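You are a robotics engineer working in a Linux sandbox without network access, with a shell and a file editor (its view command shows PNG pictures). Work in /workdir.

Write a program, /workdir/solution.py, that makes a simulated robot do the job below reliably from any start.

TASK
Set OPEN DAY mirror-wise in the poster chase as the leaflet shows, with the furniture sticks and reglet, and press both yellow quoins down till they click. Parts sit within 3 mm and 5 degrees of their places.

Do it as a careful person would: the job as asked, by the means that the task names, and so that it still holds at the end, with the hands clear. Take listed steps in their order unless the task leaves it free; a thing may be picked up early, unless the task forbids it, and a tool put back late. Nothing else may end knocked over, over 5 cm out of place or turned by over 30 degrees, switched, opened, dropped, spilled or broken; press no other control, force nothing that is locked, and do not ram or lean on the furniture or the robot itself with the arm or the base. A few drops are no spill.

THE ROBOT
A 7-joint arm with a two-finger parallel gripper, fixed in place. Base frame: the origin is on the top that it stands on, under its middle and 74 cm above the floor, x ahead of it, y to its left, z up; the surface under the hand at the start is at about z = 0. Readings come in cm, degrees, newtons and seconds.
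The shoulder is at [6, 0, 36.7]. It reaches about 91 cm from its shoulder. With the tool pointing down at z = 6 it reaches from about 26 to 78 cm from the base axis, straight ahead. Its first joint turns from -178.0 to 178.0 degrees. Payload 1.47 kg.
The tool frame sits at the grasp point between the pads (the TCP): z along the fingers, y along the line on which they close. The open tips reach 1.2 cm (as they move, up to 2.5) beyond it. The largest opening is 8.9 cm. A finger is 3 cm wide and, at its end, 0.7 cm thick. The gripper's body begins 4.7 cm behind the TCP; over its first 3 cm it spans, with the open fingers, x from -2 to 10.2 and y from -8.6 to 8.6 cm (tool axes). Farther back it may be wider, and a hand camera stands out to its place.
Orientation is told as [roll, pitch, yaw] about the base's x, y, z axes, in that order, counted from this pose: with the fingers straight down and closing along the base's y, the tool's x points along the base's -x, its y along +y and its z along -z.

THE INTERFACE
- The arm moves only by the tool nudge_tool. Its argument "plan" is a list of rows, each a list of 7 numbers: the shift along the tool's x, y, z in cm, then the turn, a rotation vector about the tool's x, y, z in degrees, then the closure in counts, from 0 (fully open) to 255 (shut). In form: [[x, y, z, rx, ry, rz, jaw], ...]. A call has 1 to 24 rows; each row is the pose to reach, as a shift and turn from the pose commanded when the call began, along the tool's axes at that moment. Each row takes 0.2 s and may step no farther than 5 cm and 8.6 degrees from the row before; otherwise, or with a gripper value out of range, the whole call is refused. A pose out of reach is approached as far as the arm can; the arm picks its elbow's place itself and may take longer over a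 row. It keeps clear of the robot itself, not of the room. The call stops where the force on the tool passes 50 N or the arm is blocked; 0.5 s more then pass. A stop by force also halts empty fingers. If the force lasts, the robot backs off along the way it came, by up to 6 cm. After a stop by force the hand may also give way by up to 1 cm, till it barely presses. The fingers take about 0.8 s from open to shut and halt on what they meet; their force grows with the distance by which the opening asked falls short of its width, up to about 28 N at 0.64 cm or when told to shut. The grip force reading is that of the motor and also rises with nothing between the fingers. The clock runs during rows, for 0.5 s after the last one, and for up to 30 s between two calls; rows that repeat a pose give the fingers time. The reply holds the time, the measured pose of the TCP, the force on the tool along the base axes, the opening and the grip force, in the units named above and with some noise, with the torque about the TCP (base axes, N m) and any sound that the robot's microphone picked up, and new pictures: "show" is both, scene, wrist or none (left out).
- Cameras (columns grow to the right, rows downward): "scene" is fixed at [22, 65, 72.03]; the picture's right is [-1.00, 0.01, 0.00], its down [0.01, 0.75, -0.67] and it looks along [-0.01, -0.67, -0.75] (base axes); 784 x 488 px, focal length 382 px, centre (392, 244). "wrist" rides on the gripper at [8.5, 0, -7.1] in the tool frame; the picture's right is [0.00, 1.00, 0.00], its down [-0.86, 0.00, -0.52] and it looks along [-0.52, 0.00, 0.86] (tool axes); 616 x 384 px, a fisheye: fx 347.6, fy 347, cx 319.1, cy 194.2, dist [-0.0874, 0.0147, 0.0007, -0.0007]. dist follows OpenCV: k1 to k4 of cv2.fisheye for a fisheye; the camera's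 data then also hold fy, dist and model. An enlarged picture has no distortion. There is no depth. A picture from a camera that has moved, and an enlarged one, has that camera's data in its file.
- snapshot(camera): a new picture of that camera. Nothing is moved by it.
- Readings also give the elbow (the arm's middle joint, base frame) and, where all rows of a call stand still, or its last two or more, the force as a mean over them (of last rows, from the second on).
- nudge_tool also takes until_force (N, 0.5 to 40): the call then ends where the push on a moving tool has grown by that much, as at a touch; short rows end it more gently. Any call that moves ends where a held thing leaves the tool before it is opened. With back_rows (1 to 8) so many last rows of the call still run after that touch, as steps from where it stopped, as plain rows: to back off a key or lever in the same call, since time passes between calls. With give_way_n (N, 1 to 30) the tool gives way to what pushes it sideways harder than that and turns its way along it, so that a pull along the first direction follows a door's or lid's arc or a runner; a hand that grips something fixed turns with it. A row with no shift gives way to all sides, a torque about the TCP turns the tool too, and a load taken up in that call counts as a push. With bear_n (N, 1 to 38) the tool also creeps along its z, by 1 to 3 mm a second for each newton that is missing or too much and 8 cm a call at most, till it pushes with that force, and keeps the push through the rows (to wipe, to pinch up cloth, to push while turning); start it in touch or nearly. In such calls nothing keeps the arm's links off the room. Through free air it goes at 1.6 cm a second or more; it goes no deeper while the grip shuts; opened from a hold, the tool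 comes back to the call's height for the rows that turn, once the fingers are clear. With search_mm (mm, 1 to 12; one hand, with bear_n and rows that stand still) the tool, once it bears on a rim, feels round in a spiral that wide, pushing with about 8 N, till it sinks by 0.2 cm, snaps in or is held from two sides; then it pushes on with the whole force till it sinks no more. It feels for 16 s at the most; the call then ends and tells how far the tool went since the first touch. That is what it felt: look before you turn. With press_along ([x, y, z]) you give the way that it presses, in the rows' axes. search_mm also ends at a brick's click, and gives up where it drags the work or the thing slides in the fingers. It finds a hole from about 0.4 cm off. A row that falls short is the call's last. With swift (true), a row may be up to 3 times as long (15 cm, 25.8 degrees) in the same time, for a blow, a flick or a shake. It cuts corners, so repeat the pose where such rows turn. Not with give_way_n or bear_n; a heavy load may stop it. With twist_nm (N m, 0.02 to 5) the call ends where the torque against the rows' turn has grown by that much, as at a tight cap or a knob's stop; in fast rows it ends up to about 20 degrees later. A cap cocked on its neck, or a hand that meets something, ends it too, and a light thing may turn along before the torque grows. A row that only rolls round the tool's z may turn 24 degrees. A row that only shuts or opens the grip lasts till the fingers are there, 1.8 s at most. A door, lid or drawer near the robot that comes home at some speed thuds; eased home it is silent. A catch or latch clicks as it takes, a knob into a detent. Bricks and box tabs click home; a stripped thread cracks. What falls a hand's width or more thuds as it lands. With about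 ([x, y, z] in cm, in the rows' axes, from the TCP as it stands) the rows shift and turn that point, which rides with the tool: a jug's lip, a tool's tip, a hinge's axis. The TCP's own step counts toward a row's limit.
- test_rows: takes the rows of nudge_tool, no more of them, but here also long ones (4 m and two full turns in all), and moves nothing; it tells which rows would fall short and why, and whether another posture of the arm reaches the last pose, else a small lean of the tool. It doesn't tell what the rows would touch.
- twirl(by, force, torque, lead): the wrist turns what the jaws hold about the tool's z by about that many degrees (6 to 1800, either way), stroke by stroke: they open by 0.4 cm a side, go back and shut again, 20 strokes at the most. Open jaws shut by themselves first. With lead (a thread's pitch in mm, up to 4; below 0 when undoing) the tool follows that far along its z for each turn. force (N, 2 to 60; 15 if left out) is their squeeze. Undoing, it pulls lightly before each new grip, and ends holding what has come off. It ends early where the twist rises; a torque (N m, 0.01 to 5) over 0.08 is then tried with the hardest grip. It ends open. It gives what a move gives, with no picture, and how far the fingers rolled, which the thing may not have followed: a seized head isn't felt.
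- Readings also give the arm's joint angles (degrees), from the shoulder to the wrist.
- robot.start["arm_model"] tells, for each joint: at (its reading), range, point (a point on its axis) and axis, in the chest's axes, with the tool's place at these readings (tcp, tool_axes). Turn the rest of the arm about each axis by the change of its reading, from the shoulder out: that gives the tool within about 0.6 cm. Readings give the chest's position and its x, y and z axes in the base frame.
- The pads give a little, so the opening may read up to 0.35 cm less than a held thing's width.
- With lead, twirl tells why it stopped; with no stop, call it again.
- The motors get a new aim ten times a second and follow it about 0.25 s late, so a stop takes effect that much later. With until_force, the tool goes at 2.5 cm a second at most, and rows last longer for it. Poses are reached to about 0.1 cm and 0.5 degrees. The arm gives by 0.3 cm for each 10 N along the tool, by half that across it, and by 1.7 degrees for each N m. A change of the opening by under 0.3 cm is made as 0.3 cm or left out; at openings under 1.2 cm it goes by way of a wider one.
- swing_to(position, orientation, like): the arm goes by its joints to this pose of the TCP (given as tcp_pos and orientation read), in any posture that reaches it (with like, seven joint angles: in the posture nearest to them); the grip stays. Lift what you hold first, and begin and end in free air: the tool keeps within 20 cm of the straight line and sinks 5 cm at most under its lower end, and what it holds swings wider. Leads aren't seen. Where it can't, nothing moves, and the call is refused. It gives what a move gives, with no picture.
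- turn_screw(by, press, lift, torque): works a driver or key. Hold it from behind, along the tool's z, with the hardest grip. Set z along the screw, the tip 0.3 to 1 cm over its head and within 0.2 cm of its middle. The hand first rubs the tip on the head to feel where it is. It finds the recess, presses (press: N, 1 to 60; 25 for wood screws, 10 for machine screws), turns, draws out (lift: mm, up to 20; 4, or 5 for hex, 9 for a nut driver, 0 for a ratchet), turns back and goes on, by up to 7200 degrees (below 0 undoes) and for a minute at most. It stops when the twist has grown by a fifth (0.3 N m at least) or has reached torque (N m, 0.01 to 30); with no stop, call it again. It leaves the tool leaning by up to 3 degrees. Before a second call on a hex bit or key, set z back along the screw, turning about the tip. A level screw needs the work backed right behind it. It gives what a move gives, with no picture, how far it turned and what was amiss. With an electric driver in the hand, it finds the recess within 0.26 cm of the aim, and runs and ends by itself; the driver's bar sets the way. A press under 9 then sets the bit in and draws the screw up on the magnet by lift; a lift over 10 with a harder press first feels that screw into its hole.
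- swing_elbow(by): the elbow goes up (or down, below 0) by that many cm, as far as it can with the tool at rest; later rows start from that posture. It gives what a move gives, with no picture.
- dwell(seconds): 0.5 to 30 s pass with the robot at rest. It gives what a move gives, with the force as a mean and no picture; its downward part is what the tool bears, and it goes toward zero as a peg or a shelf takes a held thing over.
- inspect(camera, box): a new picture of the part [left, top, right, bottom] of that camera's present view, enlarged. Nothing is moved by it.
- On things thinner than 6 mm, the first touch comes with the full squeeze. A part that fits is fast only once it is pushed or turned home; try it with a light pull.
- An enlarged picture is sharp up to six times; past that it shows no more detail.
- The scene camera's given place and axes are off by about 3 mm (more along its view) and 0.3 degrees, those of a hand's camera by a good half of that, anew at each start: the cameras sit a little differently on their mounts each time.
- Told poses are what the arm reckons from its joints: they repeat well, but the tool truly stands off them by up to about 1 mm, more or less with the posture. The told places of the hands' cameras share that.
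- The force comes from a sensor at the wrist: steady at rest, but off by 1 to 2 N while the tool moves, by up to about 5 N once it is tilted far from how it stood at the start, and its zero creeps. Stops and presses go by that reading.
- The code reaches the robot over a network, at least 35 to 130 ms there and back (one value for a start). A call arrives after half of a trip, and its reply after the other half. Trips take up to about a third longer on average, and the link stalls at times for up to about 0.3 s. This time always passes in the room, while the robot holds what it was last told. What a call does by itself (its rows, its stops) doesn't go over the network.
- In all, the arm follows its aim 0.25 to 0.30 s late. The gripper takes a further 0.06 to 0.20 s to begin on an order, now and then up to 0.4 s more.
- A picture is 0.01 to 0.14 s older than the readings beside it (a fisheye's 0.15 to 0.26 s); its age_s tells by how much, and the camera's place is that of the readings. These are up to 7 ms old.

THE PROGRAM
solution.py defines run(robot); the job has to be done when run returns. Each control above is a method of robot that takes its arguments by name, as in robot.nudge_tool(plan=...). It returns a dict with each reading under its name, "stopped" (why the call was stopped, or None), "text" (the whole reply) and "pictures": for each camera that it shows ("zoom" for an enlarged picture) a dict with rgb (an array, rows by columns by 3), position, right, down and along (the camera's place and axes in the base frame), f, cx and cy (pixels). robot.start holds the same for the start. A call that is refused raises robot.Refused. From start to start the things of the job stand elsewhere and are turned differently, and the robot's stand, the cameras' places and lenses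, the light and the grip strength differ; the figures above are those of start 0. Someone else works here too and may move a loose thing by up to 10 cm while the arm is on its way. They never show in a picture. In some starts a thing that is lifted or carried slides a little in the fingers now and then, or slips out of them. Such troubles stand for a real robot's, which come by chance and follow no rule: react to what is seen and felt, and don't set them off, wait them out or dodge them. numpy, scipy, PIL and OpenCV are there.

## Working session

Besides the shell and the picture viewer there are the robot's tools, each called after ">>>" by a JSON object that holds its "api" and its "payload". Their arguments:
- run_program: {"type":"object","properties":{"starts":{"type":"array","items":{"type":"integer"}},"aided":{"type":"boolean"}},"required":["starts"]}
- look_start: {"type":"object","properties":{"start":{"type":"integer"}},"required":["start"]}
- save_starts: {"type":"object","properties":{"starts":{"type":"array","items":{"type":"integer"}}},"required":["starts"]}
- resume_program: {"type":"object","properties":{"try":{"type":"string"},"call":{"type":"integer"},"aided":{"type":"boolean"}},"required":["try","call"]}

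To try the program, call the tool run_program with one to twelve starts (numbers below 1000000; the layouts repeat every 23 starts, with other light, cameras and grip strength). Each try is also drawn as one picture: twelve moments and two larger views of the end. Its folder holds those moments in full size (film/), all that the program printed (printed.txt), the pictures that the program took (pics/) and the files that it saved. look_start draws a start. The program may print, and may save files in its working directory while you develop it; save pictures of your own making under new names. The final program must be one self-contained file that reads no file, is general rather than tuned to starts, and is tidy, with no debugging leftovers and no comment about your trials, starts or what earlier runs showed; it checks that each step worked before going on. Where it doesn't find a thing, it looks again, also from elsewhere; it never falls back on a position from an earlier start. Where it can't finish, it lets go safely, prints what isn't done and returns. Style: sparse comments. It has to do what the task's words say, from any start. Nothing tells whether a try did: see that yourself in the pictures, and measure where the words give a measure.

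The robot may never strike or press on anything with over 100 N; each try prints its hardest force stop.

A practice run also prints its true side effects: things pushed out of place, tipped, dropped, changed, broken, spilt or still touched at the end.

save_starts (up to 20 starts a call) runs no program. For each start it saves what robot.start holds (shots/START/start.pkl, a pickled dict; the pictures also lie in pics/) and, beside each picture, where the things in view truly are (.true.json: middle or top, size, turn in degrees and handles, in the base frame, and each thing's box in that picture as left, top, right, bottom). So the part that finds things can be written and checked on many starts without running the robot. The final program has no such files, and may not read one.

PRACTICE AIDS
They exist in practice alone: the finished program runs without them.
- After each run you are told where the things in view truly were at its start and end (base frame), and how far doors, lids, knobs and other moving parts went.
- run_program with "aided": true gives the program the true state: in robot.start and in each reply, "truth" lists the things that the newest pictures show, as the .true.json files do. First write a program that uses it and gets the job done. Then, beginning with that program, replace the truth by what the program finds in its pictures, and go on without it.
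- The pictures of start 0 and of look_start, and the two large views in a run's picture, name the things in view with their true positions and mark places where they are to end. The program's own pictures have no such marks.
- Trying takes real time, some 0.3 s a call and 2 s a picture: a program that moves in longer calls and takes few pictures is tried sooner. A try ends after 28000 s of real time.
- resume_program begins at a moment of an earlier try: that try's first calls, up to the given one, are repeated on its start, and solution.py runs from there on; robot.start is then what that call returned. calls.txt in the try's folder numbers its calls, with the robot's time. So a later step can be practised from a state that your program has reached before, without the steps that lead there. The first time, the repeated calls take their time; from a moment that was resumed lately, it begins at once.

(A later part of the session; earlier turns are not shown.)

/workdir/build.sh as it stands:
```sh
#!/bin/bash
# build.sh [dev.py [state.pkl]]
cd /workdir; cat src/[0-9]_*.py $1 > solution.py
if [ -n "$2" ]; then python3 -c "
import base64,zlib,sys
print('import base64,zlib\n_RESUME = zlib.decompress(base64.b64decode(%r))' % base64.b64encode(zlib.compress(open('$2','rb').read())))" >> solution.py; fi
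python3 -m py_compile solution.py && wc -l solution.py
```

```bash
cd /workdir && cat src/4_bench.py
```

```text
SURE = 0.66


def guesses(shapes, tumbled=False):
    return [(shape, rest) for shape in shapes for rest in (shape.tumbled_rests() if tumbled else shape.usual_rests())]


def ring(middle, radius):
    return np.array([apply(shift(*middle[:2]) @ turn('z', a), [radius, 0, 1]) for a in range(0, 360, 30)])


class Bench:
    """What is known to stand on the table."""

    def __init__(self, table, fixtures, chase):
        self.table, self.fixtures, self.chase = table, fixtures, chase
        self.loose, self.placed, self.unknown, self.last_seen = [], [], [], {}

    def parts(self, but=None):
        return [part for part in self.loose + self.placed if part is not but]

    def missing(self):
        """The shapes that may still lie about."""
        known = [part.shape for part in self.placed]
        return [shape for shape in SHAPES.values() if known.count(shape) < 1 + (shape.name == 'short stick')]

    def boxes(self, but=None):
        return self.fixtures + chase_walls(self.chase) + [part.box() for part in self.parts(but)]

    def screens(self, near, but=None):
        small = [box for box in self.boxes(but)[len(self.fixtures):] if box.distance(at_height(near, 1)) < 13]
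        return [box.grown(0.5) for box in self.fixtures] + small

    def obstacles(self, but=None):
        boxes = self.boxes(but) + [Box(shift(*spot[:2], 1.2), np.array([2, 2, 1.2])) for spot in self.unknown]
        return np.concatenate([box.skin(0.55 if box.half[2] < 1.2 and box.half.max() < 11 else 1.5) for box in boxes])

    def in_chase(self, point, margin=0.0):
        return (abs(apply(inv(self.chase), at_height(point, 0))[:2]) < np.array(INNER) + margin).all()

    def ground(self, point):
        return FLOOR if self.in_chase(point) else 0.0

    def forget(self, part):
        self.last_seen[part.shape] = part.pose[:3, 3]
        if part in self.loose:
            self.loose.remove(part)

    def identify(self, view, spot, radius, shapes, but=None, least=SURE):
        screens, results = self.screens(spot, but), []
        for tumbled in (False, True):
            results += recognise(view, spot, radius, guesses(shapes, tumbled), screens, self.ground(spot))[:1]
            if results and results[0][0] > 0.78 and results[0][1].kind != 'quoin':
                break
        score, shape, pose = max(results, key=lambda t: t[0], default=(0, None, None))
        return Part(shape, pose) if score > least else None

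    def locate(self, views, shape, spot, radius):
        """Finds a part that may lean or lie on other things, from two sides; returns it with its score."""
        screens, results = self.screens(spot), []
        rests = [(shape, lean @ rest) for rest in shape.usual_rests() + shape.tumbled_rests() for lean in shape.leans()]
        for (view, other), ground in itertools.product((views, views[::-1]), (0.2, 2.4)):
            for _, _, pose in match_stencils(view, spot, radius, rests, screens, ground, self.parts())[:4]:
                ray = (view.eye - pose[:3, 3]) / (view.eye[2] - pose[2, 3])
                pose = max((shift(*ray * rise) @ pose for rise in np.arange(-1.2, 1.3, 0.4)),
                           key=lambda pose: likeness(other, shape, pose, screens))
                for reaches in ((0.8, 0.5), (0.4, 0.2, 0.1)):
                    pose, share = fit_part(views, shape, pose, spread=LOOSE, reaches=reaches, screens=screens)
                if not self.taken(pose):
                    score = 0.3 * share + 0.35 * sum(likeness(each, shape, pose, screens) for each in views)
                    results.append((score, Part(shape, self.settled(shape, pose))))
        return max(results, key=lambda t: t[0], default=(0.0, None))

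    def taken(self, pose):
        return any(part.box().distance(pose[:3, 3]) < 0.1 for part in self.parts())

    def settled(self, shape, pose):
        """The pose, laid flat on the ground if it is nearly so."""
        frame = resting_frame(pose)
        flat = shape.resting(turn('z', bearing(frame[:, 0])) @ inv(frame) @ pose, *pose[:2, 3], self.ground(pose[:3, 3]))
        return flat if abs(apply(flat - pose, shape.corners)).max() < 0.3 else pose

    def lies_flat(self, part):
        return self.settled(part.shape, part.pose) is not part.pose

    def observe(self, view, middle, radius):
        """Brings the loose parts round a place up to date from a picture."""
        for part in list(self.loose):
            screens = self.screens(part.pose[:3, 3], part)
            top = at_height(part.box().skin(1.5), part.box().corners()[:, 2].max())
            if view.sees(top, screens).mean() > 0.75 and judge(view, part.shape, part.pose, screens)[0] < 0.5:
                self.forget(part)
        grid = Grid.around(middle, radius, 0.0, 0.15)
        self.unknown = [spot for spot in self.unknown
                        if norm(spot[:2] - middle[:2]) > radius or not view.sees(spot[None])[0]]
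        warm = (evidence(view, grid, [])['any'] > 0) & (self.table.margin(grid.points) > 0.3)
        for _ in range(3):
            for box in [box.grown(1.2) for box in self.fixtures] + self.boxes():
                warm[warm] = ~box.grown(0.4).hides(view.eye, grid.points[warm])
            count, unknown = len(self.loose), []
            for spot in patches(grid, warm):
                spot += (view.eye - spot) / view.eye[2]
                part = self.identify(view, spot, 3.5, self.missing())
                if part and not self.taken(part.pose):
                    self.loose.append(part)
                else:
                    unknown.append(spot)
            if len(self.loose) == count:
                break
        self.unknown += unknown

    def free_spots(self, part):
        """Open places within easy reach to set a part down on, the best first."""
        spots = Grid((0, -70), (75, 70), 1.0, 2.0).points.reshape(-1, 3)
        distance = norm(spots[:, :2] - (6, 0), axis=1)
        boxes = self.boxes(part) + [Box(self.chase, np.array([*OUTER, RIM]))]
        room = np.min([box.distance(at_height(spots, np.clip(box.pose[2, 3], 1, 8))) for box in boxes]
                      + [box.distance(spots) - 3 for box in self.fixtures]
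                      + [norm(spots - spot, axis=1) - 3 for spot in self.unknown] + [self.table.margin(spots) - 1], 0)
        cost = (abs(distance - 43) / 8 - np.minimum(room, part.shape.radius + 4)
                + norm(spots - part.pose[:3, 3], axis=1) / 25)
        chosen = []
        for i in np.argsort(cost):
            spacing = 3.9 if len(chosen) < 6 else 5.9
            if room[i] > 2.5 and 24 < distance[i] < 72 and all(norm(spots[i] - spot) > spacing for spot in chosen):
                chosen.append(spots[i])
        return chosen[:40]


@dataclass(eq=False)
class Slot:
    """A place in the forme. Its part is lowered short of it by gap and then pushed home along the slot's y."""
    title: str
    name: str
    x: float
    y: float
    yaw: float = 0.0
    gap: float = 1.05
    depth: float = 1.3

    @property
    def shape(self):
        return SHAPES[self.name]

    @property
    def narrow(self):
        return self.shape.kind == 'stick' and self.gap < 1

    def pose(self, chase):
        return chase @ shift(self.x, self.y, FLOOR + self.shape.size[2] / 2) @ turn('z', self.yaw)


FORME = [
    Slot('head stick', 'short stick', -1.5, 7.05, gap=1.85, depth=1.2),
    Slot('letter N', 'N', -6.45, 3.7), Slot('letter E', 'E', -3.2, 3.7),
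    Slot('letter P', 'P', -0.15, 3.7), Slot('letter O', 'O', 3.3, 3.7),
    Slot('reglet', 'reglet', -1.5, 0.75, gap=1.85, depth=1.2),
    Slot('letter Y', 'Y', -6.0, -2.2), Slot('letter A', 'A', -1.4, -2.2), Slot('letter D', 'D', 3.05, -2.2),
    Slot('foot stick', 'short stick', -1.5, -5.55, gap=0.36, depth=0.5),
    Slot('side stick', 'long stick', 6.05, 0.0, 90, gap=0.31, depth=0.5),
    Slot('long quoin', 'long quoin', -1.5, -7.12, gap=0.0, depth=0.6),
    Slot('short quoin', 'short quoin', 7.56, 0.0, 90, gap=0.0, depth=0.6),
]


@dataclass
class Transfer:
    """Take the part with the hand at pick, which is grasp in the part's frame.

    Then set it down at target, or bring it to the chase with its frame turned by alike.
    """
    pick: np.ndarray
    grasp: np.ndarray
    opening: float
    width: float
    cost: float = 0.0
    target: np.ndarray = None
    alike: np.ndarray = None


def resting_frame(pose):
    """The part's frame with its axes swapped so that z is the one nearest to upward."""
    swaps = [np.eye(4), turn('x', 180)] + [turn(axis, angle) for axis in 'xy' for angle in (90, -90)]
    return min((pose @ swap for swap in swaps), key=tilt)


def hover_over(hand):
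    return raised(hand, 3.5) @ shift(1.5, 0, -5.5)


class Planner:
    """Chooses how to take one part and where to put it."""

    def __init__(self, arm, bench, part, slot):
        self.margin = 0.65
        self.links, self.bench, self.part, self.shape, self.slot = arm.links, bench, part, part.shape, slot
        self.points, self.spots, self.targets = bench.obstacles(part), bench.free_spots(part), {}

    def effort(self, hand, opening, margin):
        joints = self.links.inverse(hand)
        if joints is None or clearance(self.points, hand, opening, None, self.links.spheres(joints), margin) < 0:
            return np.inf
        return strain(joints)

    def approach(self, pose, hand, width, cost=0.0):
        """The transfer that starts with this grasp of the part lying at pose, if the hand can get there."""
        # Plans for later steps keep more room, so that they still hold once the part has been measured again.
        margin = self.margin + 0.4 * (pose is not self.part.pose)
        if self.links.stretch(hand) > STRETCH - margin / 2:
            return None
        own = Box(pose, self.shape.size / 2).skin(0.5)
        near = self.points[norm(self.points - hand[:3, 3], axis=1) < 24]
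        if clearance(near, hand, width, margin=margin) < 0:
            return None
        for extra, penalty in ((1.8, 0), (2.8, 0.1), (1.1, 0.3), (0.7, 0.8)):
            opening = min(width + extra, WIDE)
            if clearance(np.r_[near, own], hand, opening, margin=margin) > 0:
                cost += penalty + self.effort(hand, opening, margin)
                ways = (raised(hand, 1.2), raised(hand, 4), hover_over(hand))
                if cost < np.inf and all(self.effort(way, opening, margin) < np.inf for way in ways):
                    return Transfer(hand, inv(pose) @ hand, opening, width, cost=cost)
                break
        return None

    def final(self, pose):
        """The transfer from pose straight into the chase, if there is one."""
        length, width, height = self.shape.size
        offset = max(0.0, 1.85 - length / 2)
        options = []
        for heading, alike in itertools.product((0, 180), self.shape.alike):
            if tilt(pose @ alike) < 3:
                grasp = shift(offset, 0, height / 2 - self.slot.depth + tip_reach(width)) @ pointing(heading)
                cost = self.effort(raised(self.slot.pose(self.bench.chase), 3.5) @ grasp, width, 0.3)
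                transfer = self.approach(pose, pose @ alike @ grasp, width, cost)
                options += [replace(transfer, alike=alike)] if transfer else []
        return min(options, key=lambda transfer: transfer.cost, default=None)

    def grasps(self, pose, leans, skews=((0, 0),)):
        """The feasible grasps of the part at pose, the plainest first. A skew is a roll and a yaw."""
        options = []
        for heading in (0, 90, 180, 270):
            frame = resting_frame(pose) @ turn('z', heading)
            length, width, height = abs(frame[:3, :3].T @ pose[:3, :3]) @ self.shape.size
            away = abs(wrap(bearing(frame[:, 0]) - self.links.azimuth(frame[:, 3])))
            offsets = (0, -2.5, 2.5, -5, 5) if length > 10 else (0, -1, 1) if length > 2.5 else (0,)
            for lean, (roll, yaw), offset in itertools.product(leans, skews, offsets if width < 7 else ()):
                attitude = pointing(yaw, 0, roll) @ turn('y', lean)
                droop = abs(attitude[2, :2]) @ (FINGER_HALF_WIDTH + 0.1, width / 2 + 1.7)
                tips = max(0.22 + droop, height - 1.5)
                if tips - 1.3 * abs(attitude[2, 0]) + width / 2 * abs(attitude[2, 1]) < height + 0.15 * (width < 2):
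                    hand = frame @ shift(offset, 0, tips - height / 2) @ attitude @ shift(z=-tip_reach(width))
                    cost = abs(lean) / 35 + abs(roll) / 8 + abs(yaw) / 8 + abs(offset) / length * 3 + (away / 110) ** 2
                    options.append((cost, hand, width))
        for cost, hand, width in sorted(options, key=lambda option: option[0]):
            transfer = self.approach(pose, hand, width, cost)
            if transfer:
                yield transfer

    def righting(self, pose):
        """A transfer in which a quarter turn of the hand brings the part nearer to upright, if there is one."""
        for transfer in self.grasps(pose, (55, 60, 50, -35, -30)) if tilt(pose) > 45 else ():
            for angle in (90, -90):
                hand = transfer.pick @ turn('y', angle)
                result = hand @ inv(transfer.grasp)
                if hand[2, 2] < -0.4 and tilt(result) < tilt(pose) - 45:
                    key = tuple(transfer.grasp.round(2).ravel())
                    if key not in self.targets:
                        self.targets[key] = self.destination(transfer.grasp, transfer.width, result)
                    transfer.target = self.targets[key]
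                    if transfer.target is not None:
                        return transfer
        return None

    def prospect(self, pose):
        """The cost of the next step, were the part lying at pose."""
        transfer = self.final(pose) or self.righting(pose)
        return transfer.cost if transfer and norm((pose - self.part.pose) * (5, 5, 5, 1)) > 2 else np.inf

    def destination(self, grasp, width, attitude, any_use=False):
        """A pose on the table, as level as attitude allows, that this grasp can reach and the job can go on from."""
        attitude = inv(resting_frame(attitude)) @ attitude
        best = np.inf, None
        for count, spot in enumerate(self.spots):
            for yaw in range(0, 360, 30):
                pose = self.shape.resting(turn('z', yaw + self.links.azimuth(spot)) @ attitude, *spot[:2])
                box = Box(pose, self.shape.size / 2)
                if box.distance(self.points).min() < 1.5 or self.bench.table.margin(box.corners()).min() < 2.5:
                    continue
                transfer = self.approach(pose, pose @ grasp, width, 0.3 * count)
                if transfer and transfer.cost < best[0]:
                    cost = transfer.cost + (0 if any_use else self.prospect(pose))
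                    best = min(best, (cost, pose), key=lambda option: option[0])
            if best[0] < 2.5 + 0.7 * count:
                break
        return best[1]

    def fetching(self, pose):
        """A transfer to a place on the table where the part is easier to take."""
        skews = [(0, 0)] + [(sign * roll, 0) for roll in (10, 18, 26) for sign in (-1, 1)] + [(0, 15), (0, -15)]
        for transfer in itertools.islice(self.grasps(pose, (0, 15, -15, 30, -30, 40, 50, 57), skews), 10):
            transfer.target = self.destination(transfer.grasp, transfer.width, pose)
            if transfer.target is not None:
                return transfer
        raise Trouble(f'there is no way to take the {self.slot.title}')

    def plan(self):
        return self.final(self.part.pose) or self.righting(self.part.pose) or self.fetching(self.part.pose)

    def revise(self, earlier):
        """The earlier transfer for where the part is now known to lie, or a new one if that no longer does."""
        hand, margin, self.margin = self.part.pose @ earlier.grasp, self.margin, 0.3
        transfer, self.margin = self.approach(self.part.pose, hand, earlier.width), margin
        if transfer is None or norm((hand - earlier.pick) * (5, 5, 5, 1)) > 2:
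            return self.plan()
        return replace(earlier, pick=hand, opening=transfer.opening)
```

```bash
cd /workdir && cat src/5_job.py
```

```text
CARRY = 4.5


class Compositor:
    def __init__(self, robot):
        self.arm = Arm(robot)
        self.bench = self.held = self.grasp = None
        self.done = []

    def held_box(self):
        return Box(inv(self.grasp), self.held.shape.size / 2) if self.held else None

    def travel(self, goal):
        refused = []
        for _ in range(4):
            way = Router(self.arm, self.bench.obstacles(), self.held_box()).route(goal, refused)
            stuck = next((pose for pose in way if not self.arm.swing(pose)), None)
            if stuck is None:
                return
            if stuck is goal:
                return self.arm.follow(goal)
            refused.append(stuck)
        raise Trouble('the arm finds no way')

    def vantages(self, target, distance, unlike=None):
        """Hand poses from which the camera sees target, from another side than the view unlike, the handiest first."""
        arm, links = self.arm, self.arm.links
        points, options = self.bench.obstacles(), []
        eye = apply(inv(arm.lens.hand), arm.lens.eye)
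        sight = apply(turn('y', -22), [0, 0, distance])
        for away, lean in itertools.product(range(-135, 136, 45), (10, -15, 30, 45)):
            hand = shift(*target[:2], 1) @ pointing(links.azimuth(target) + away, lean) @ shift(*-(eye + sight))
            joints = links.inverse(hand)
            if joints is not None and clearance(points, hand, WIDE, self.held_box(), links.spheres(joints)) > 1.5:
                hidden = np.any([box.hides(apply(hand, eye), ring(target, 6)) for box in self.bench.fixtures], 0)
                change = norm(untwist(inv(arm.aim) @ hand)[3:])
                sameness = max(0, 11 - norm(apply(hand, eye) - unlike.eye)) if unlike else 0
                options.append((6 * hidden.mean() + strain(joints) + change / 150 + abs(lean - 15) / 60 + sameness, hand))
        return [hand for _, hand in sorted(options, key=lambda option: option[0])]

    def look_at(self, target, radius, distance, unlike=None):
        for hand in self.vantages(target, distance, unlike)[:4]:
            try:
                self.travel(hand)
            except Trouble:
                continue
            self.arm.grip(WIDE)
            return self.arm.zoom(ring(target, radius))
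        raise Trouble('a place on the table cannot be seen')

    def panorama(self, height):
        """Wide pictures of the whole table, taken from above everything on it."""
        arm = self.arm

        def station(azimuth, radius, lean):
            return shift(*arm.links.shoulder[:2]) @ turn('z', azimuth) @ shift(radius, 0, height) @ pointing(0, lean)

        azimuth = arm.links.azimuth(arm.aim[:, 3])
        if self.bench:
            self.travel(station(azimuth, 38, 8))
        else:
            arm.move(raised(arm.aim, height + 2 - arm.aim[2, 3]))
            if not any(arm.swing(station(azimuth, radius, 8)) for radius in (38, 46, 30)):
                arm.move(station(azimuth, 38, 8))
        arm.grip(WIDE)
        side, views = -1 if azimuth < 0 else 1, []
        for goal, radius, lean in [(a, 36, 8) for a in (70, 35, 0, -35, -70)] + [(a, 44, 45) for a in (-54, -18, 18, 54)]:
            arc = np.linspace(azimuth, side * goal, 2 + int(abs(side * goal - azimuth) / 20))[1:]
            if not arm.swing(station(arc[-1], radius, lean)):
                arm.move(*[station(a, radius, lean) for a in arc])
            views.append(arm.snapshot())
            azimuth = side * goal
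        return views

    def survey(self, height=40.0):
        views = self.panorama(height)
        brightness = balance_colours(self.arm.camera, views)
        leaflet = find_leaflet(views)
        fixtures = ROBOT_STAND + ([] if leaflet is None else leaflet_boxes(leaflet))
        table = TableMap(views, brightness, fixtures)
        fits = [fit(views, chase_outline, pose, reaches=(1.2, 0.6, 0.3), screens=fixtures + chase_walls(pose))
                for pose in chase_guesses(views, Grid((0, -75), (90, 75), RIM, 0.3), fixtures)]
        if not fits:
            raise Trouble('the chase is not in sight')
        chase = max(fits, key=lambda result: result[1])[0]
        known = fixtures + [Box(chase, np.array([*OUTER, RIM]))]
        spots = patches(table.grid, table.warm & ~table.near(known[1:], 0.5))
        earlier, self.bench = self.bench, Bench(table, fixtures + table.strangers(known), chase)
        if earlier and earlier.placed:
            self.bench.chase, self.bench.placed = earlier.chase, earlier.placed
        else:
            self.measure_chase()
        self.explore(spots)

    def over_chase(self, height, turned=0.0):
        middle = self.bench.chase[:2, 3]
        return shift(*middle, height) @ pointing(self.arm.links.azimuth(middle) + turned)

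    def view_chase(self, height, turned=0.0):
        self.travel(self.over_chase(height, turned))
        self.arm.grip(WIDE)
        return self.arm.zoom(Box(self.bench.chase, np.array([*OUTER, RIM])).grown(1.0).skin(4.0))

    def measure_chase(self):
        """Feels the chase's floor for the true level, then calibrates the camera on the chase."""
        arm, bench = self.arm, self.bench
        touch = self.over_chase(FLOOR + tip_reach(0))
        self.travel(raised(touch, 4))
        arm.grip(0)
        arm.feel(raised(touch, 0.8))
        felt = arm.feel(raised(touch, -0.7), 3.0, 0.08)
        level = arm.pose[2, 3] - touch[2, 3]
        arm.move(raised(touch, 4))
        if felt and abs(level) < 0.6:
            arm.set_level(level)
        views = [self.view_chase(height, turned) for height, turned in ((14, -115), (14, 0), (14, 115), (28, 0))]
        bench.chase, share = calibrate(arm.camera, views, raised(bench.chase, -bench.chase[2, 3]))
        if share < 0.35:
            raise Trouble('the chase is not where it seemed to be')

    def explore(self, spots):
        """Looks closely at each spot that no known part explains."""
        bench, eye = self.bench, self.arm.aim[:3, 3]
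        while True:
            spots = [spot for spot in spots if all(part.box().distance(spot) > 0.3 for part in bench.parts())
                     and all(box.distance(spot) > 1 for box in bench.fixtures)]
            if not spots:
                return
            spots.sort(key=lambda spot: norm(spot - eye))
            eye = spots.pop(0)
            with suppress(Trouble):
                self.look_round(eye)

    def look_round(self, place):
        self.bench.observe(self.look_at(place, 16, 36), place, 17)

    def study(self, shape, spot, radius):
        """Looks for one part near a spot, however it may lie."""
        first = self.look_at(spot, shape.radius + radius, 26)
        views = first, self.look_at(spot, shape.radius + radius, 26, first)
        score, part = self.bench.locate(views, shape, spot, radius)
        if score > SURE:
            self.bench.loose.append(part)
            self.bench.unknown = [spot for spot in self.bench.unknown if part.box().distance(spot) > 1.5]

    def search(self, shape):
        """Looks for a part ever more widely, with a pause after each look."""
        if shape in self.bench.last_seen:
            yield self.study(shape, self.bench.last_seen[shape], 9)
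            yield self.look_round(self.bench.last_seen[shape])
        for _ in range(2):
            for spot in sorted(self.bench.unknown, key=lambda spot: norm(spot - self.arm.aim[:3, 3]))[:5]:
                with suppress(Trouble):
                    yield self.study(shape, spot, 4)
            yield self.survey()

    def find(self, shape):
        for _ in itertools.chain([None], self.search(shape)):
            parts = [part for part in self.bench.loose if part.shape is shape]
            if parts:
                return parts
        raise Trouble(f'no loose {shape.name} is to be seen')

    def sight(self, part, least=SURE):
        """Measures a loose part from where the hand is."""
        bench, place = self.bench, part.pose[:3, 3]
        view = self.arm.zoom(ring(place, part.shape.radius + 2.5))
        if bench.lies_flat(part):
            kin = [shape for shape in bench.missing() if (shape.kind, shape.colour) == (part.shape.kind, part.shape.colour)]
            seen = bench.identify(view, place, 1.5, kin, part, least)
        else:
            score, shape, pose = judge(view, part.shape, part.pose, bench.screens(place, part), spread=(0.3, 0.3, 0.1, 2, 2, 3))
            seen = Part(shape, pose) if score > 0.55 else None
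        if not seen or seen.shape is not part.shape:
            bench.forget(part)
            bench.loose += [seen] if seen else []
            raise Trouble(f'the {part.shape.name} is not where it was')
        part.pose = min((seen.pose @ alike for alike in part.shape.alike), key=lambda pose: norm(pose - part.pose))

    def reach_for(self, part, slot):
        """Brings the open fingers just over the part, planning anew after each look at it."""
        arm, transfer = self.arm, Planner(self.arm, self.bench, part, slot).plan()
        for _ in range(4):
            self.travel(hover_over(transfer.pick))
            arm.grip(max(transfer.opening, 5.5))
            for close in (False, True):
                self.sight(part)
                earlier, transfer = transfer, Planner(arm, self.bench, part, slot).revise(transfer)
                if norm(untwist(inv(earlier.pick) @ transfer.pick) / (2, 2, 2, 10, 10, 10)) > 1:
                    break
                arm.jaw = jaw_counts(transfer.opening if close else max(transfer.opening, 5.5))
                arm.move(raised(transfer.pick, 3.0))
            else:
                return transfer
        raise Trouble(f'the {part.shape.name} does not stay in one place')

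    def pick(self, part, slot):
        arm, transfer = self.arm, self.reach_for(part, slot)
        if arm.feel(transfer.pick, 6.0, 0.4) > 0.25:
            arm.move(raised(transfer.pick, 3.5), hover_over(transfer.pick))
            raise Trouble(f'the fingers met something at the {part.shape.name}')
        arm.grip(0)
        if not -0.55 < arm.opening - transfer.width < 0.8:
            arm.grip(transfer.opening)
            arm.move(raised(transfer.pick, 3.5), hover_over(transfer.pick))
            raise Trouble(f'the fingers missed the {part.shape.name}')
        self.bench.forget(part)
        self.held, self.grasp = part, inv(part.pose) @ transfer.pick
        arm.move(raised(transfer.pick, max(1.5, CARRY - part.box().corners()[:, 2].min())), step=1.5)
        return transfer

    def release(self, opening):
        part = self.held
        part.pose, self.held = self.arm.aim @ inv(self.grasp), None
        self.bench.loose.append(part)
        self.arm.grip(opening)

    def put_down(self, target, width, leeway=0.7):
        arm, hand = self.arm, target @ self.grasp
        self.travel(raised(hand, CARRY))
        left = arm.feel(raised(hand, 0.7), 5.0, 0.35)
        left += 0.7 if left else arm.feel(raised(hand, 0.03), 4.0, 0.15)
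        if left > leeway:
            arm.move(raised(hand, CARRY))
            self.bench.unknown.append(target[:3, 3])
            raise Trouble(f'the {self.held.shape.name} met something on its way down')
        self.release(width + 1.1)
        arm.move(raised(arm.aim, 4), step=1.5)

    def check_chase(self, view, hidden=()):
        """Brings the chase's pose up to date; False if it is not there."""
        bench = self.bench
        screens = bench.screens(bench.chase[:3, 3]) + list(hidden)
        pose, share = fit([view], chase_outline, bench.chase, (0.3, 0.3, 0.001, 0.001, 0.001, 0.2), screens=screens)
        if share > 0.3:
            for part in bench.placed:
                part.pose = pose @ inv(bench.chase) @ part.pose
            bench.chase = pose
        return share > 0.3

    def check_grasp(self):
        """Measures how the held part sits between the fingers."""
        arm, shape = self.arm, self.held.shape
        pose = arm.pose @ inv(self.grasp)
        view = arm.zoom(Box(pose, shape.size / 2 + 0.8).skin(1.0))
        top = inv(self.grasp)[2, 3] - shape.size[2] / 2
        shade = [] if shape.glyph else [Box.between((-1.3, -0.8, top - 0.01), (1.3, 0.8, top), arm.pose)]
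        score, _, pose = judge(view, shape, pose, shade, spread=(0.3, 0.1, 0.15, 0.1, 0.3, 0.3), axes=arm.pose)
        slides = [arm.pose @ shift(x, 0, z + 2) @ turn('y', pitch) @ shift(z=-2) @ inv(self.grasp) for x, z, pitch in
                  ((0, 0, 0), (0.7, 0, 0), (-0.7, 0, 0), (0, 0.5, 0), (0, 0, 8), (0, 0, -8))]
        slid = max((judge(view, shape, start, shade, spread=(0.5, 0.1, 0.3, 0.1, 5, 0.3), axes=arm.pose) for start in slides),
                   key=lambda result: result[0])
        if slid[0] > score + 0.06:
            score, _, pose = slid
        if score < 0.6:
            raise Trouble(f'the {shape.name} does not sit in the fingers as it should')
        self.grasp = inv(pose) @ arm.pose

    def insert(self, slot):
        """Lowers the held part into the chase a little short of its place, against its left neighbour."""
        arm, bench, shape = self.arm, self.bench, slot.shape
        snug = slot.narrow and shape.size[0] > 15
        aside = 0.0 if shape.kind == 'quoin' else 0.4
        height = 1.38 if slot.narrow else 0.25 if shape.kind == 'quoin' else 0.1

        def hand(x, y, z, pitch=-3.0 * snug):
            return slot.pose(bench.chase) @ shift(x, y, z) @ turn('y', pitch) @ self.grasp

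        self.travel(hand(aside, -slot.gap, CARRY - FLOOR))
        held = Box(arm.pose @ inv(self.grasp), shape.size / 2 + 0.3)
        if not self.check_chase(arm.snapshot(), [held]):
            raise Trouble('the chase is not where it was')
        self.check_grasp()
        arm.move(hand(aside, -slot.gap, 3.0))
        left = arm.feel(hand(aside, -slot.gap, height), 5.0, 0.25)
        if left > (1.0 if shape.kind == 'quoin' else 0.15 if slot.narrow else 0.5):
            arm.move(hand(aside, -slot.gap, CARRY - FLOOR))
            raise Trouble(f'the {slot.title} met something on its way down')
        if shape.kind != 'quoin':
            height += left + 0.08 * (left > 0)
            x = -0.08 + arm.feel(hand(-0.08, -slot.gap, height), 3.5, 0.08)
            if snug:
                arm.feel(hand(x + 0.07, -slot.gap, height, 0.0), 4.0, 0.1)
            if slot.narrow:
                arm.feel(hand(x + 0.07, -0.08, height, 0.0), 3.5, 0.1)
        self.release(shape.size[1] + 0.45)
        arm.move(raised(arm.aim, 4), step=1.5)

    def inspect(self, part, slot):
        """Measures a part in the chase from above; returns its offset from its place, in the slot's axes."""
        bench, arm = self.bench, self.arm
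        view = arm.zoom(ring(part.pose[:3, 3], part.shape.radius + 1.0))
        results = recognise(view, part.pose[:3, 3], 1.0, [(part.shape, np.eye(4))],
                            bench.screens(part.pose[:3, 3], part), FLOOR)
        if not results or results[0][0] < 0.5:
            bench.forget(part)
            raise Trouble(f'the {slot.title} is not where it was put')
        part.pose = results[0][2]
        return self.offset(part, slot)

    def offset(self, part, slot):
        offsets = [untwist(inv(slot.pose(self.bench.chase)) @ part.pose @ alike) for alike in part.shape.alike]
        return min(offsets, key=lambda six: norm(six[3:]))

    def handiest(self, pose):
        """Of the two hand poses that put the fingers in the same place, the easier one."""
        def cost(hand):
            joints = self.arm.links.inverse(hand)
            if joints is None:
                return np.inf
            return strain(joints) + abs(joints[6] - self.arm.joints[6]) / 60

        return min((pose, pose @ turn('z', 180)), key=cost)

    def push(self, part, slot, sideways):
        """Pushes a part home with the fingers, along the slot's y or sideways to the left."""
        arm, shape = self.arm, part.shape
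        x, y, _, _, _, yaw = self.offset(part, slot)
        length, width, height = shape.size
        slant = abs(np.sin(np.radians(yaw)))
        if sideways:
            beside = 0.0 if shape.kind == 'letter' else -0.45 if slot.narrow else -0.9
            opening, heading, tips = 0.0, 90, 1.55 if shape.kind == 'letter' else 0.95
            end = np.array([length / 2 + FINGER - 0.1, beside])
            start = end + (max(x, 0) + 0.45 + 1.5 * slant, 0)
        elif slot.narrow:
            # One finger goes between the stick and the wall, the other outside the chase.
            opening, heading, tips = 4.2, 0, 1.0
            wall = width / 2 + (1.4 if slot.yaw else 1.5)
            end = np.array([0, -width / 2 - opening / 2 - FINGER + 0.12])
            start = np.array([0, (y - width / 2 - wall) / 2 - opening / 2 - FINGER / 2])
        elif shape.kind == 'letter':
            opening, heading, tips = 0.0, 0, 1.7
            end = np.array([max(0.0, 1.75 - length / 2), -width / 2 - FINGER + 0.1])
            start = end + (0, y - 0.4 - 1.5 * slant)
        else:
            opening, heading, tips = 6.0, 90, 0.22
            end = np.array([0, -width / 2 - FINGER_HALF_WIDTH + 0.12])
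            start = end + (0, y - 0.5 - 4 * slant)
        frame = slot.pose(self.bench.chase) @ shift(z=tips - height / 2 + tip_reach(opening))
        begin = self.handiest(frame @ shift(*start) @ pointing(heading))
        finish = frame @ shift(*end - start) @ inv(frame) @ begin
        self.travel(raised(begin, 4.0 - tips))
        arm.grip(opening)
        blocked = arm.feel(begin, 5.0, 0.3) > 0.3
        if not blocked:
            arm.feel(finish, 6.0, 0.15)
            arm.move(shift(*0.35 * unit((begin - finish)[:3, 3])) @ arm.pose)
            part.pose = slot.pose(self.bench.chase) @ (shift(0, y) if sideways else shift(x, 0))
        arm.move(raised(arm.aim, 4))
        if blocked:
            raise Trouble(f'the fingers cannot get behind the {slot.title}')

    def stand_back(self, part):
        place = part.pose[:3, 3]
        self.travel(shift(*place[:2], 9 + part.shape.radius) @ pointing(heading_of(self.arm.aim)) @ shift(part.shape.radius - 7))
        self.arm.grip(WIDE)

    def push_home(self, part, slot):
        """Pushes till the part is seen at home; what is left after a push each way is the camera's error."""
        slack = [0.12, 0.1]
        for _ in range(6):
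            self.stand_back(part)
            x, y, _, _, _, yaw = self.inspect(part, slot)
            if y < -slack[1] or abs(yaw) > 2.5:
                self.push(part, slot, False)
                slack[1] += 0.08
            elif x > slack[0] and not slot.yaw:
                self.push(part, slot, True)
                slack[0] += 0.08
            else:
                return
        raise Trouble(f'the {slot.title} does not go home')

    def press(self, part, slot):
        """Presses a quoin down, harder each time, till it clicks."""
        arm = self.arm
        seat = self.handiest(slot.pose(self.bench.chase) @ shift(z=part.shape.top + tip_reach(0)) @ pointing(0))
        arm.grip(0)
        self.travel(raised(seat, 2.6))
        arm.clicked = False
        arm.feel(seat, 4.0, 0.25)
        for force in (16, 25, 33, 40):
            if not arm.clicked:
                arm.feel(raised(seat, -2.0), force, 0.1)
        arm.move(raised(seat, 4))
        if not arm.clicked:
            raise Trouble(f'the {slot.title} has not clicked')

    def near_home(self, part, slot):
        x, y, _, roll, pitch, yaw = self.offset(part, slot)
        return -0.4 < x < 1.0 and -slot.gap - 0.6 < y < 0.4 and abs(yaw) < 12 and max(abs(roll), abs(pitch)) < 10

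    def advance(self, slot):
        """Does the next thing that the slot needs; True once its part is home."""
        parts = self.find(slot.shape)
        part = next((part for part in parts if self.near_home(part, slot)), None)
        if part:
            (self.press if part.shape.kind == 'quoin' else self.push_home)(part, slot)
            part.pose = slot.pose(self.bench.chase)
            self.bench.loose.remove(part)
            self.bench.placed.append(part)
            return True

        part = min(parts, key=lambda part: abs(norm(part.pose[:2, 3]) - 50))
        transfer = self.pick(part, slot)
        if transfer.target is None:
            self.grasp = inv(transfer.alike) @ self.grasp
            self.insert(slot)
        else:
            self.put_down(transfer.target, transfer.width)
        return False

    def free_hand(self, slot):
        """Sets down whatever is still in the fingers."""
        arm, part = self.arm, self.held
        if part is None:
            return
        part.pose = arm.pose @ inv(self.grasp)
        if arm.opening < 0.25:
            self.held = None
            self.bench.forget(part)
            return
        target = Planner(arm, self.bench, part, slot).destination(self.grasp, arm.opening + 0.1, part.pose, True)
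        if target is None:
            raise Trouble('there is no free place on the table')
        self.put_down(target, arm.opening + 0.1, CARRY)

    def recover(self, slot):
        """Frees the hand and looks at the place where something went wrong."""
        self.arm.settle()
        place, part = self.arm.pose[:3, 3], self.held
        self.free_hand(slot)
        if part and part not in self.bench.loose:
            self.study(part.shape, place, 9)
        self.look_round(place)

    def work(self):
        if self.bench is None:
            self.survey()
        for slot in FORME[len(self.done):]:
            amiss = False
            for _ in range(14):
                try:
                    if amiss:
                        amiss = False
                        self.recover(slot)
                    if self.advance(slot):
                        self.done.append(slot)
                        break
                except Trouble as trouble:
                    print(f'{slot.title}: {trouble}; trying again')
                    amiss = True
            else:
                return


def run(robot):
    Compositor(robot).work()
```

```bash
cd /workdir && cat dev.py; (time timeout 300 python3 t_plan.py 20) 2>&1 | tail -20
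```

```text
# ---------------- dev hooks
import pickle, time, traceback, functools
np.set_printoptions(suppress=True, precision=2, linewidth=200)
_LOG = open('log.txt', 'w'); _T0 = time.time(); _S = {'clock': 0, 'n': 0, 'depth': 0, 'views': [], 'troubles': 0}
_MAXT = 6
def log(*a): print('%6.0f/%4.0f #%d' % (_S['clock'], time.time() - _T0, _S['n']), '  ' * _S['depth'], *a, file=_LOG, flush=True)
def _d(x):
    if isinstance(x, np.ndarray) and x.shape == (4, 4):
        if x[2, 2] < -0.2:
            hd = heading_of(x); r = inv(pointing(hd))[:3, :3] @ x[:3, :3]
            return f'H({x[0,3]:.2f},{x[1,3]:.2f},{x[2,3]:.2f} h{hd:.1f} l{np.degrees(np.arctan2(r[0,2],r[0,0])):.1f} r{np.degrees(np.arcsin(x[2,1])):.1f})'
        return f'P({x[0,3]:.2f},{x[1,3]:.2f},{x[2,3]:.2f} y{bearing(x[:,0]):.1f} t{tilt(x):.1f})'
    if isinstance(x, Part): return x.shape.name + _d(x.pose)
    if isinstance(x, Shape): return x.name
    if isinstance(x, Slot): return x.title
    if isinstance(x, Transfer): return f'T[{_d(x.pick)} o{x.opening:.1f} -> {_d(x.target)} c{x.cost:.1f}]'
    if isinstance(x, View): return 'view%s' % getattr(x, 'no', '')
    if isinstance(x, (float, np.floating)): return '%.2f' % x
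    if isinstance(x, (list, tuple)): return '[' + ' '.join(map(_d, x[:3])) + (' ..%d' % len(x) if len(x) > 3 else '') + ']'
    if isinstance(x, Box) or callable(x): return '.'
    return str(x)[:90]
def _wrap(cls, name, pre=True, args=slice(None)):
    f = getattr(cls, name) if cls else globals()[name]
    @functools.wraps(f)
    def g(*a, **k):
        head = name + ' ' + ' '.join(map(_d, (a[1:] if cls else a)[args]))
        if pre: log(head)
        _S['depth'] += 1
        try: r = f(*a, **k)
        except Trouble as e:
            if not hasattr(e, 'seen'):
                e.seen = 1; log('!! TROUBLE', e)
            if name in ('advance', 'recover'):
                _S['troubles'] += 1; _dump(a[0], 'trouble%d.pkl' % _S['n'])
                if _S['troubles'] > _MAXT: raise SystemError('too many troubles')
            raise
        finally: _S['depth'] -= 1
        if name == 'advance': _dump(a[0], 'state%d.pkl' % _S['n']); _S['troubles'] *= not r
        if r is not None or not pre: log(name if pre else head, '=>', _d(r))
        return r
    if cls: setattr(cls, name, g)
    else: globals()[name] = g
def _dump(c, fn):
    b = c.bench
    if b: pickle.dump(dict(chase=b.chase, fixtures=[(x.pose, x.half) for x in b.fixtures], loose=[(p.shape.name, p.pose) for p in b.loose], placed=[(p.shape.name, p.pose) for p in b.placed], unknown=b.unknown, inland=b.table.inland, aim=c.arm.aim, joints=c.arm.reply['joint angles'], opening=c.arm.opening, mount=c.arm.camera.mount, gains=c.arm.camera.gains, jaw=c.arm.jaw, level=c.arm.camera.level, ndone=len(b.placed), links=c.arm.links.__dict__, lens=(dict(c.arm.lens.picture, rgb=c.arm.lens.picture['rgb'][..., :0]), c.arm.lens.hand)), open(fn, 'wb'))
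for _n in [n for n in vars(Compositor) if not n.startswith('_') and n not in ('held_box', 'search', 'over_chase', 'vantages', 'offset', 'handiest', 'near_home', 'work', 'travel', 'find')]: _wrap(Compositor, _n)
_wrap(Bench, 'observe'); _wrap(Bench, 'locate'); _wrap(None, 'recognise', False, slice(0, 2)); _wrap(None, 'calibrate', False, slice(0, 0))
_fit = fit
def fit(views, edges_from, pose, *a, **k):
    r = _fit(views, edges_from, pose, *a, **k)
    if edges_from is chase_outline: log('fit', untwist(inv(pose) @ r[0]), '%.2f' % r[1])
    return r
_judge = judge; _J = []
def judge(view, shape, pose, *a, **k):
    r = _judge(view, shape, pose, *a, **k)
    if 'axes' in k:
        _J.append((r[0], r[2], pose))
        if len(_J) == 7:
            b = max(_J[1:], key=lambda t: t[0]); log('inhand', _d(view), *['%.2f %s' % (t[0], untwist(inv(_J[0][2]) @ t[1])) for t in (_J[0], b)]); _J.clear()
    return r
_vi = View.__init__
def _vinit(s, picture, camera, hand, opening):
    _vi(s, picture, camera, hand, opening); s.no = len(_S['views'])
    d = dict(picture); d['rgb'] = cv2.imencode('.jpg', d['rgb'], [1, 97, cv2.IMWRITE_JPEG_SAMPLING_FACTOR, cv2.IMWRITE_JPEG_SAMPLING_FACTOR_444])[1]
    _S['views'].append(dict(d, hand=hand, opening=opening, mount=camera.mount, gains=camera.gains, level=camera.level))
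View.__init__ = _vinit
_KEYS = {'text', 'elbow', 'wrist_force', 'clock', 'gripper_width', 'grip_force', 'joint angles', 'chest axes', 'arm_model', 'orientation', 'chest position', 'stopped', 'ft_torque', 'mean force', 'tcp_pos', 'pictures'}
class _Spy:
    def __init__(s, r): s.r = r; s.start = r.start; s.Refused = r.Refused
    def __getattr__(s, n):
        def f(**k):
            _S['n'] += 1
            try: r = getattr(s.r, n)(**k)
            except s.Refused as e: log('REFUSED', n, e); raise
            _S['clock'] = r.get('clock', _S['clock'])
            if n == 'test_rows':
                if r.get('would fall short'): log('test_rows', r['text'][:300].replace('\n', ' '))
            elif 'tcp_pos' in r:
                a, b, c = r['orientation']
                extra = {q: v for q, v in r.items() if q not in _KEYS and not q.startswith('stopped') and not q.startswith('joints allow')}
                log('.', n[:5], len(k.get('plan', ())), k.get('until_force', ''), _d(shift(*r['tcp_pos']) @ turn('z', c) @ turn('y', b) @ turn('x', a) @ turn('y', 180)), 'w', r['gripper_width'], 'F', r['wrist_force'], [int(j) for j in r['joint angles']], (r['stopped'] or '').replace('the force on the tool changed by as much as was asked; the commanded pose now lies on the row\'s line, as far along as the tool got', 'F')[:200], extra or '')
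            return r
        return f
_run = run; _ci = Compositor.__init__
def _cinit(s, robot): _ci(s, robot); _S['c'] = s
Compositor.__init__ = _cinit
_RESUME = None
def _resume(robot):
    d = pickle.loads(_RESUME); c = Compositor.__new__(Compositor); _S['c'] = c
    a = Arm.__new__(Arm); a.robot = robot; a.clicked = False; a.camera = Camera(); a.camera.mount, a.camera.gains, a.camera.level = d['mount'], d['gains'], d['level']
    a.read(robot.dwell(seconds=0.5)); a.aim, a.jaw = d['aim'], d['jaw']
    a.links = Linkage.__new__(Linkage); a.links.__dict__ = d['links']; a.lens = View(d['lens'][0], a.camera, d['lens'][1], WIDE)
    Arm.__new__ = lambda *x: a; Arm.__init__ = lambda *x: None; _ci(c, robot)
    t = TableMap.__new__(TableMap); t.grid = Grid((-30, -100), (110, 100), 1.0, 0.4); t.inland = d['inland']
    b = c.bench = Bench(t, [Box(*x) for x in d['fixtures']], d['chase'])
    b.loose = [Part(SHAPES[n], p) for n, p in d['loose']]; b.placed = [Part(SHAPES[n], p) for n, p in d['placed']]; b.unknown = d['unknown']
    c.done = FORME[:d['ndone']]
    c.work()
def run(robot):
    try: (_resume if _RESUME else _run)(_Spy(robot))
    except SystemError as e: print(e)
    except BaseException: print(traceback.format_exc()[-700:])
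    pickle.dump(_S['views'], open('views.pkl', 'wb')); _dump(_S['c'], 'bench.pkl')
    print('done %d/13, clock %.0f, real %.0f, calls %d' % (len(_S['c'].done), _S['clock'], time.time() - _T0, _S['n']))
START 20 14
   head stick  | (20,19) h62 l-30 r0 -> (64,7) h154 l-30 r0 0.4s
   letter E  | (88,1) h39 l40 r10 -> (69,10) h9 l40 r10 0.3s
   letter O  | (84,-7) h27 l30 r0 -> (59,-8) h-8 l30 r0 0.5s
   side stick  | (23,-7) h-70 l-15 r0 -> (27,14) h35 l-15 r0 0.6s
   long quoin  | (33,-6) h-56 l0 r0 -> (48,-10) h77 l0 r0 | (48,-12) h77 l60 r0 -> (49,-12) h-73 l-30 r0 24.1s
   short quoin  | (52,25) h-53 l60 r0 -> (49,-12) h-73 l-30 r0 3.8s

real	0m30.614s
user	0m30.672s
sys	0m0.116s
```

```bash
cd /workdir && ./build.sh dev.py && df -h /workdir | tail -1 && du -sh runs
```

```text
1889 solution.py
/dev/vda        252G  2.3G   79G   3% /
851M	runs
```

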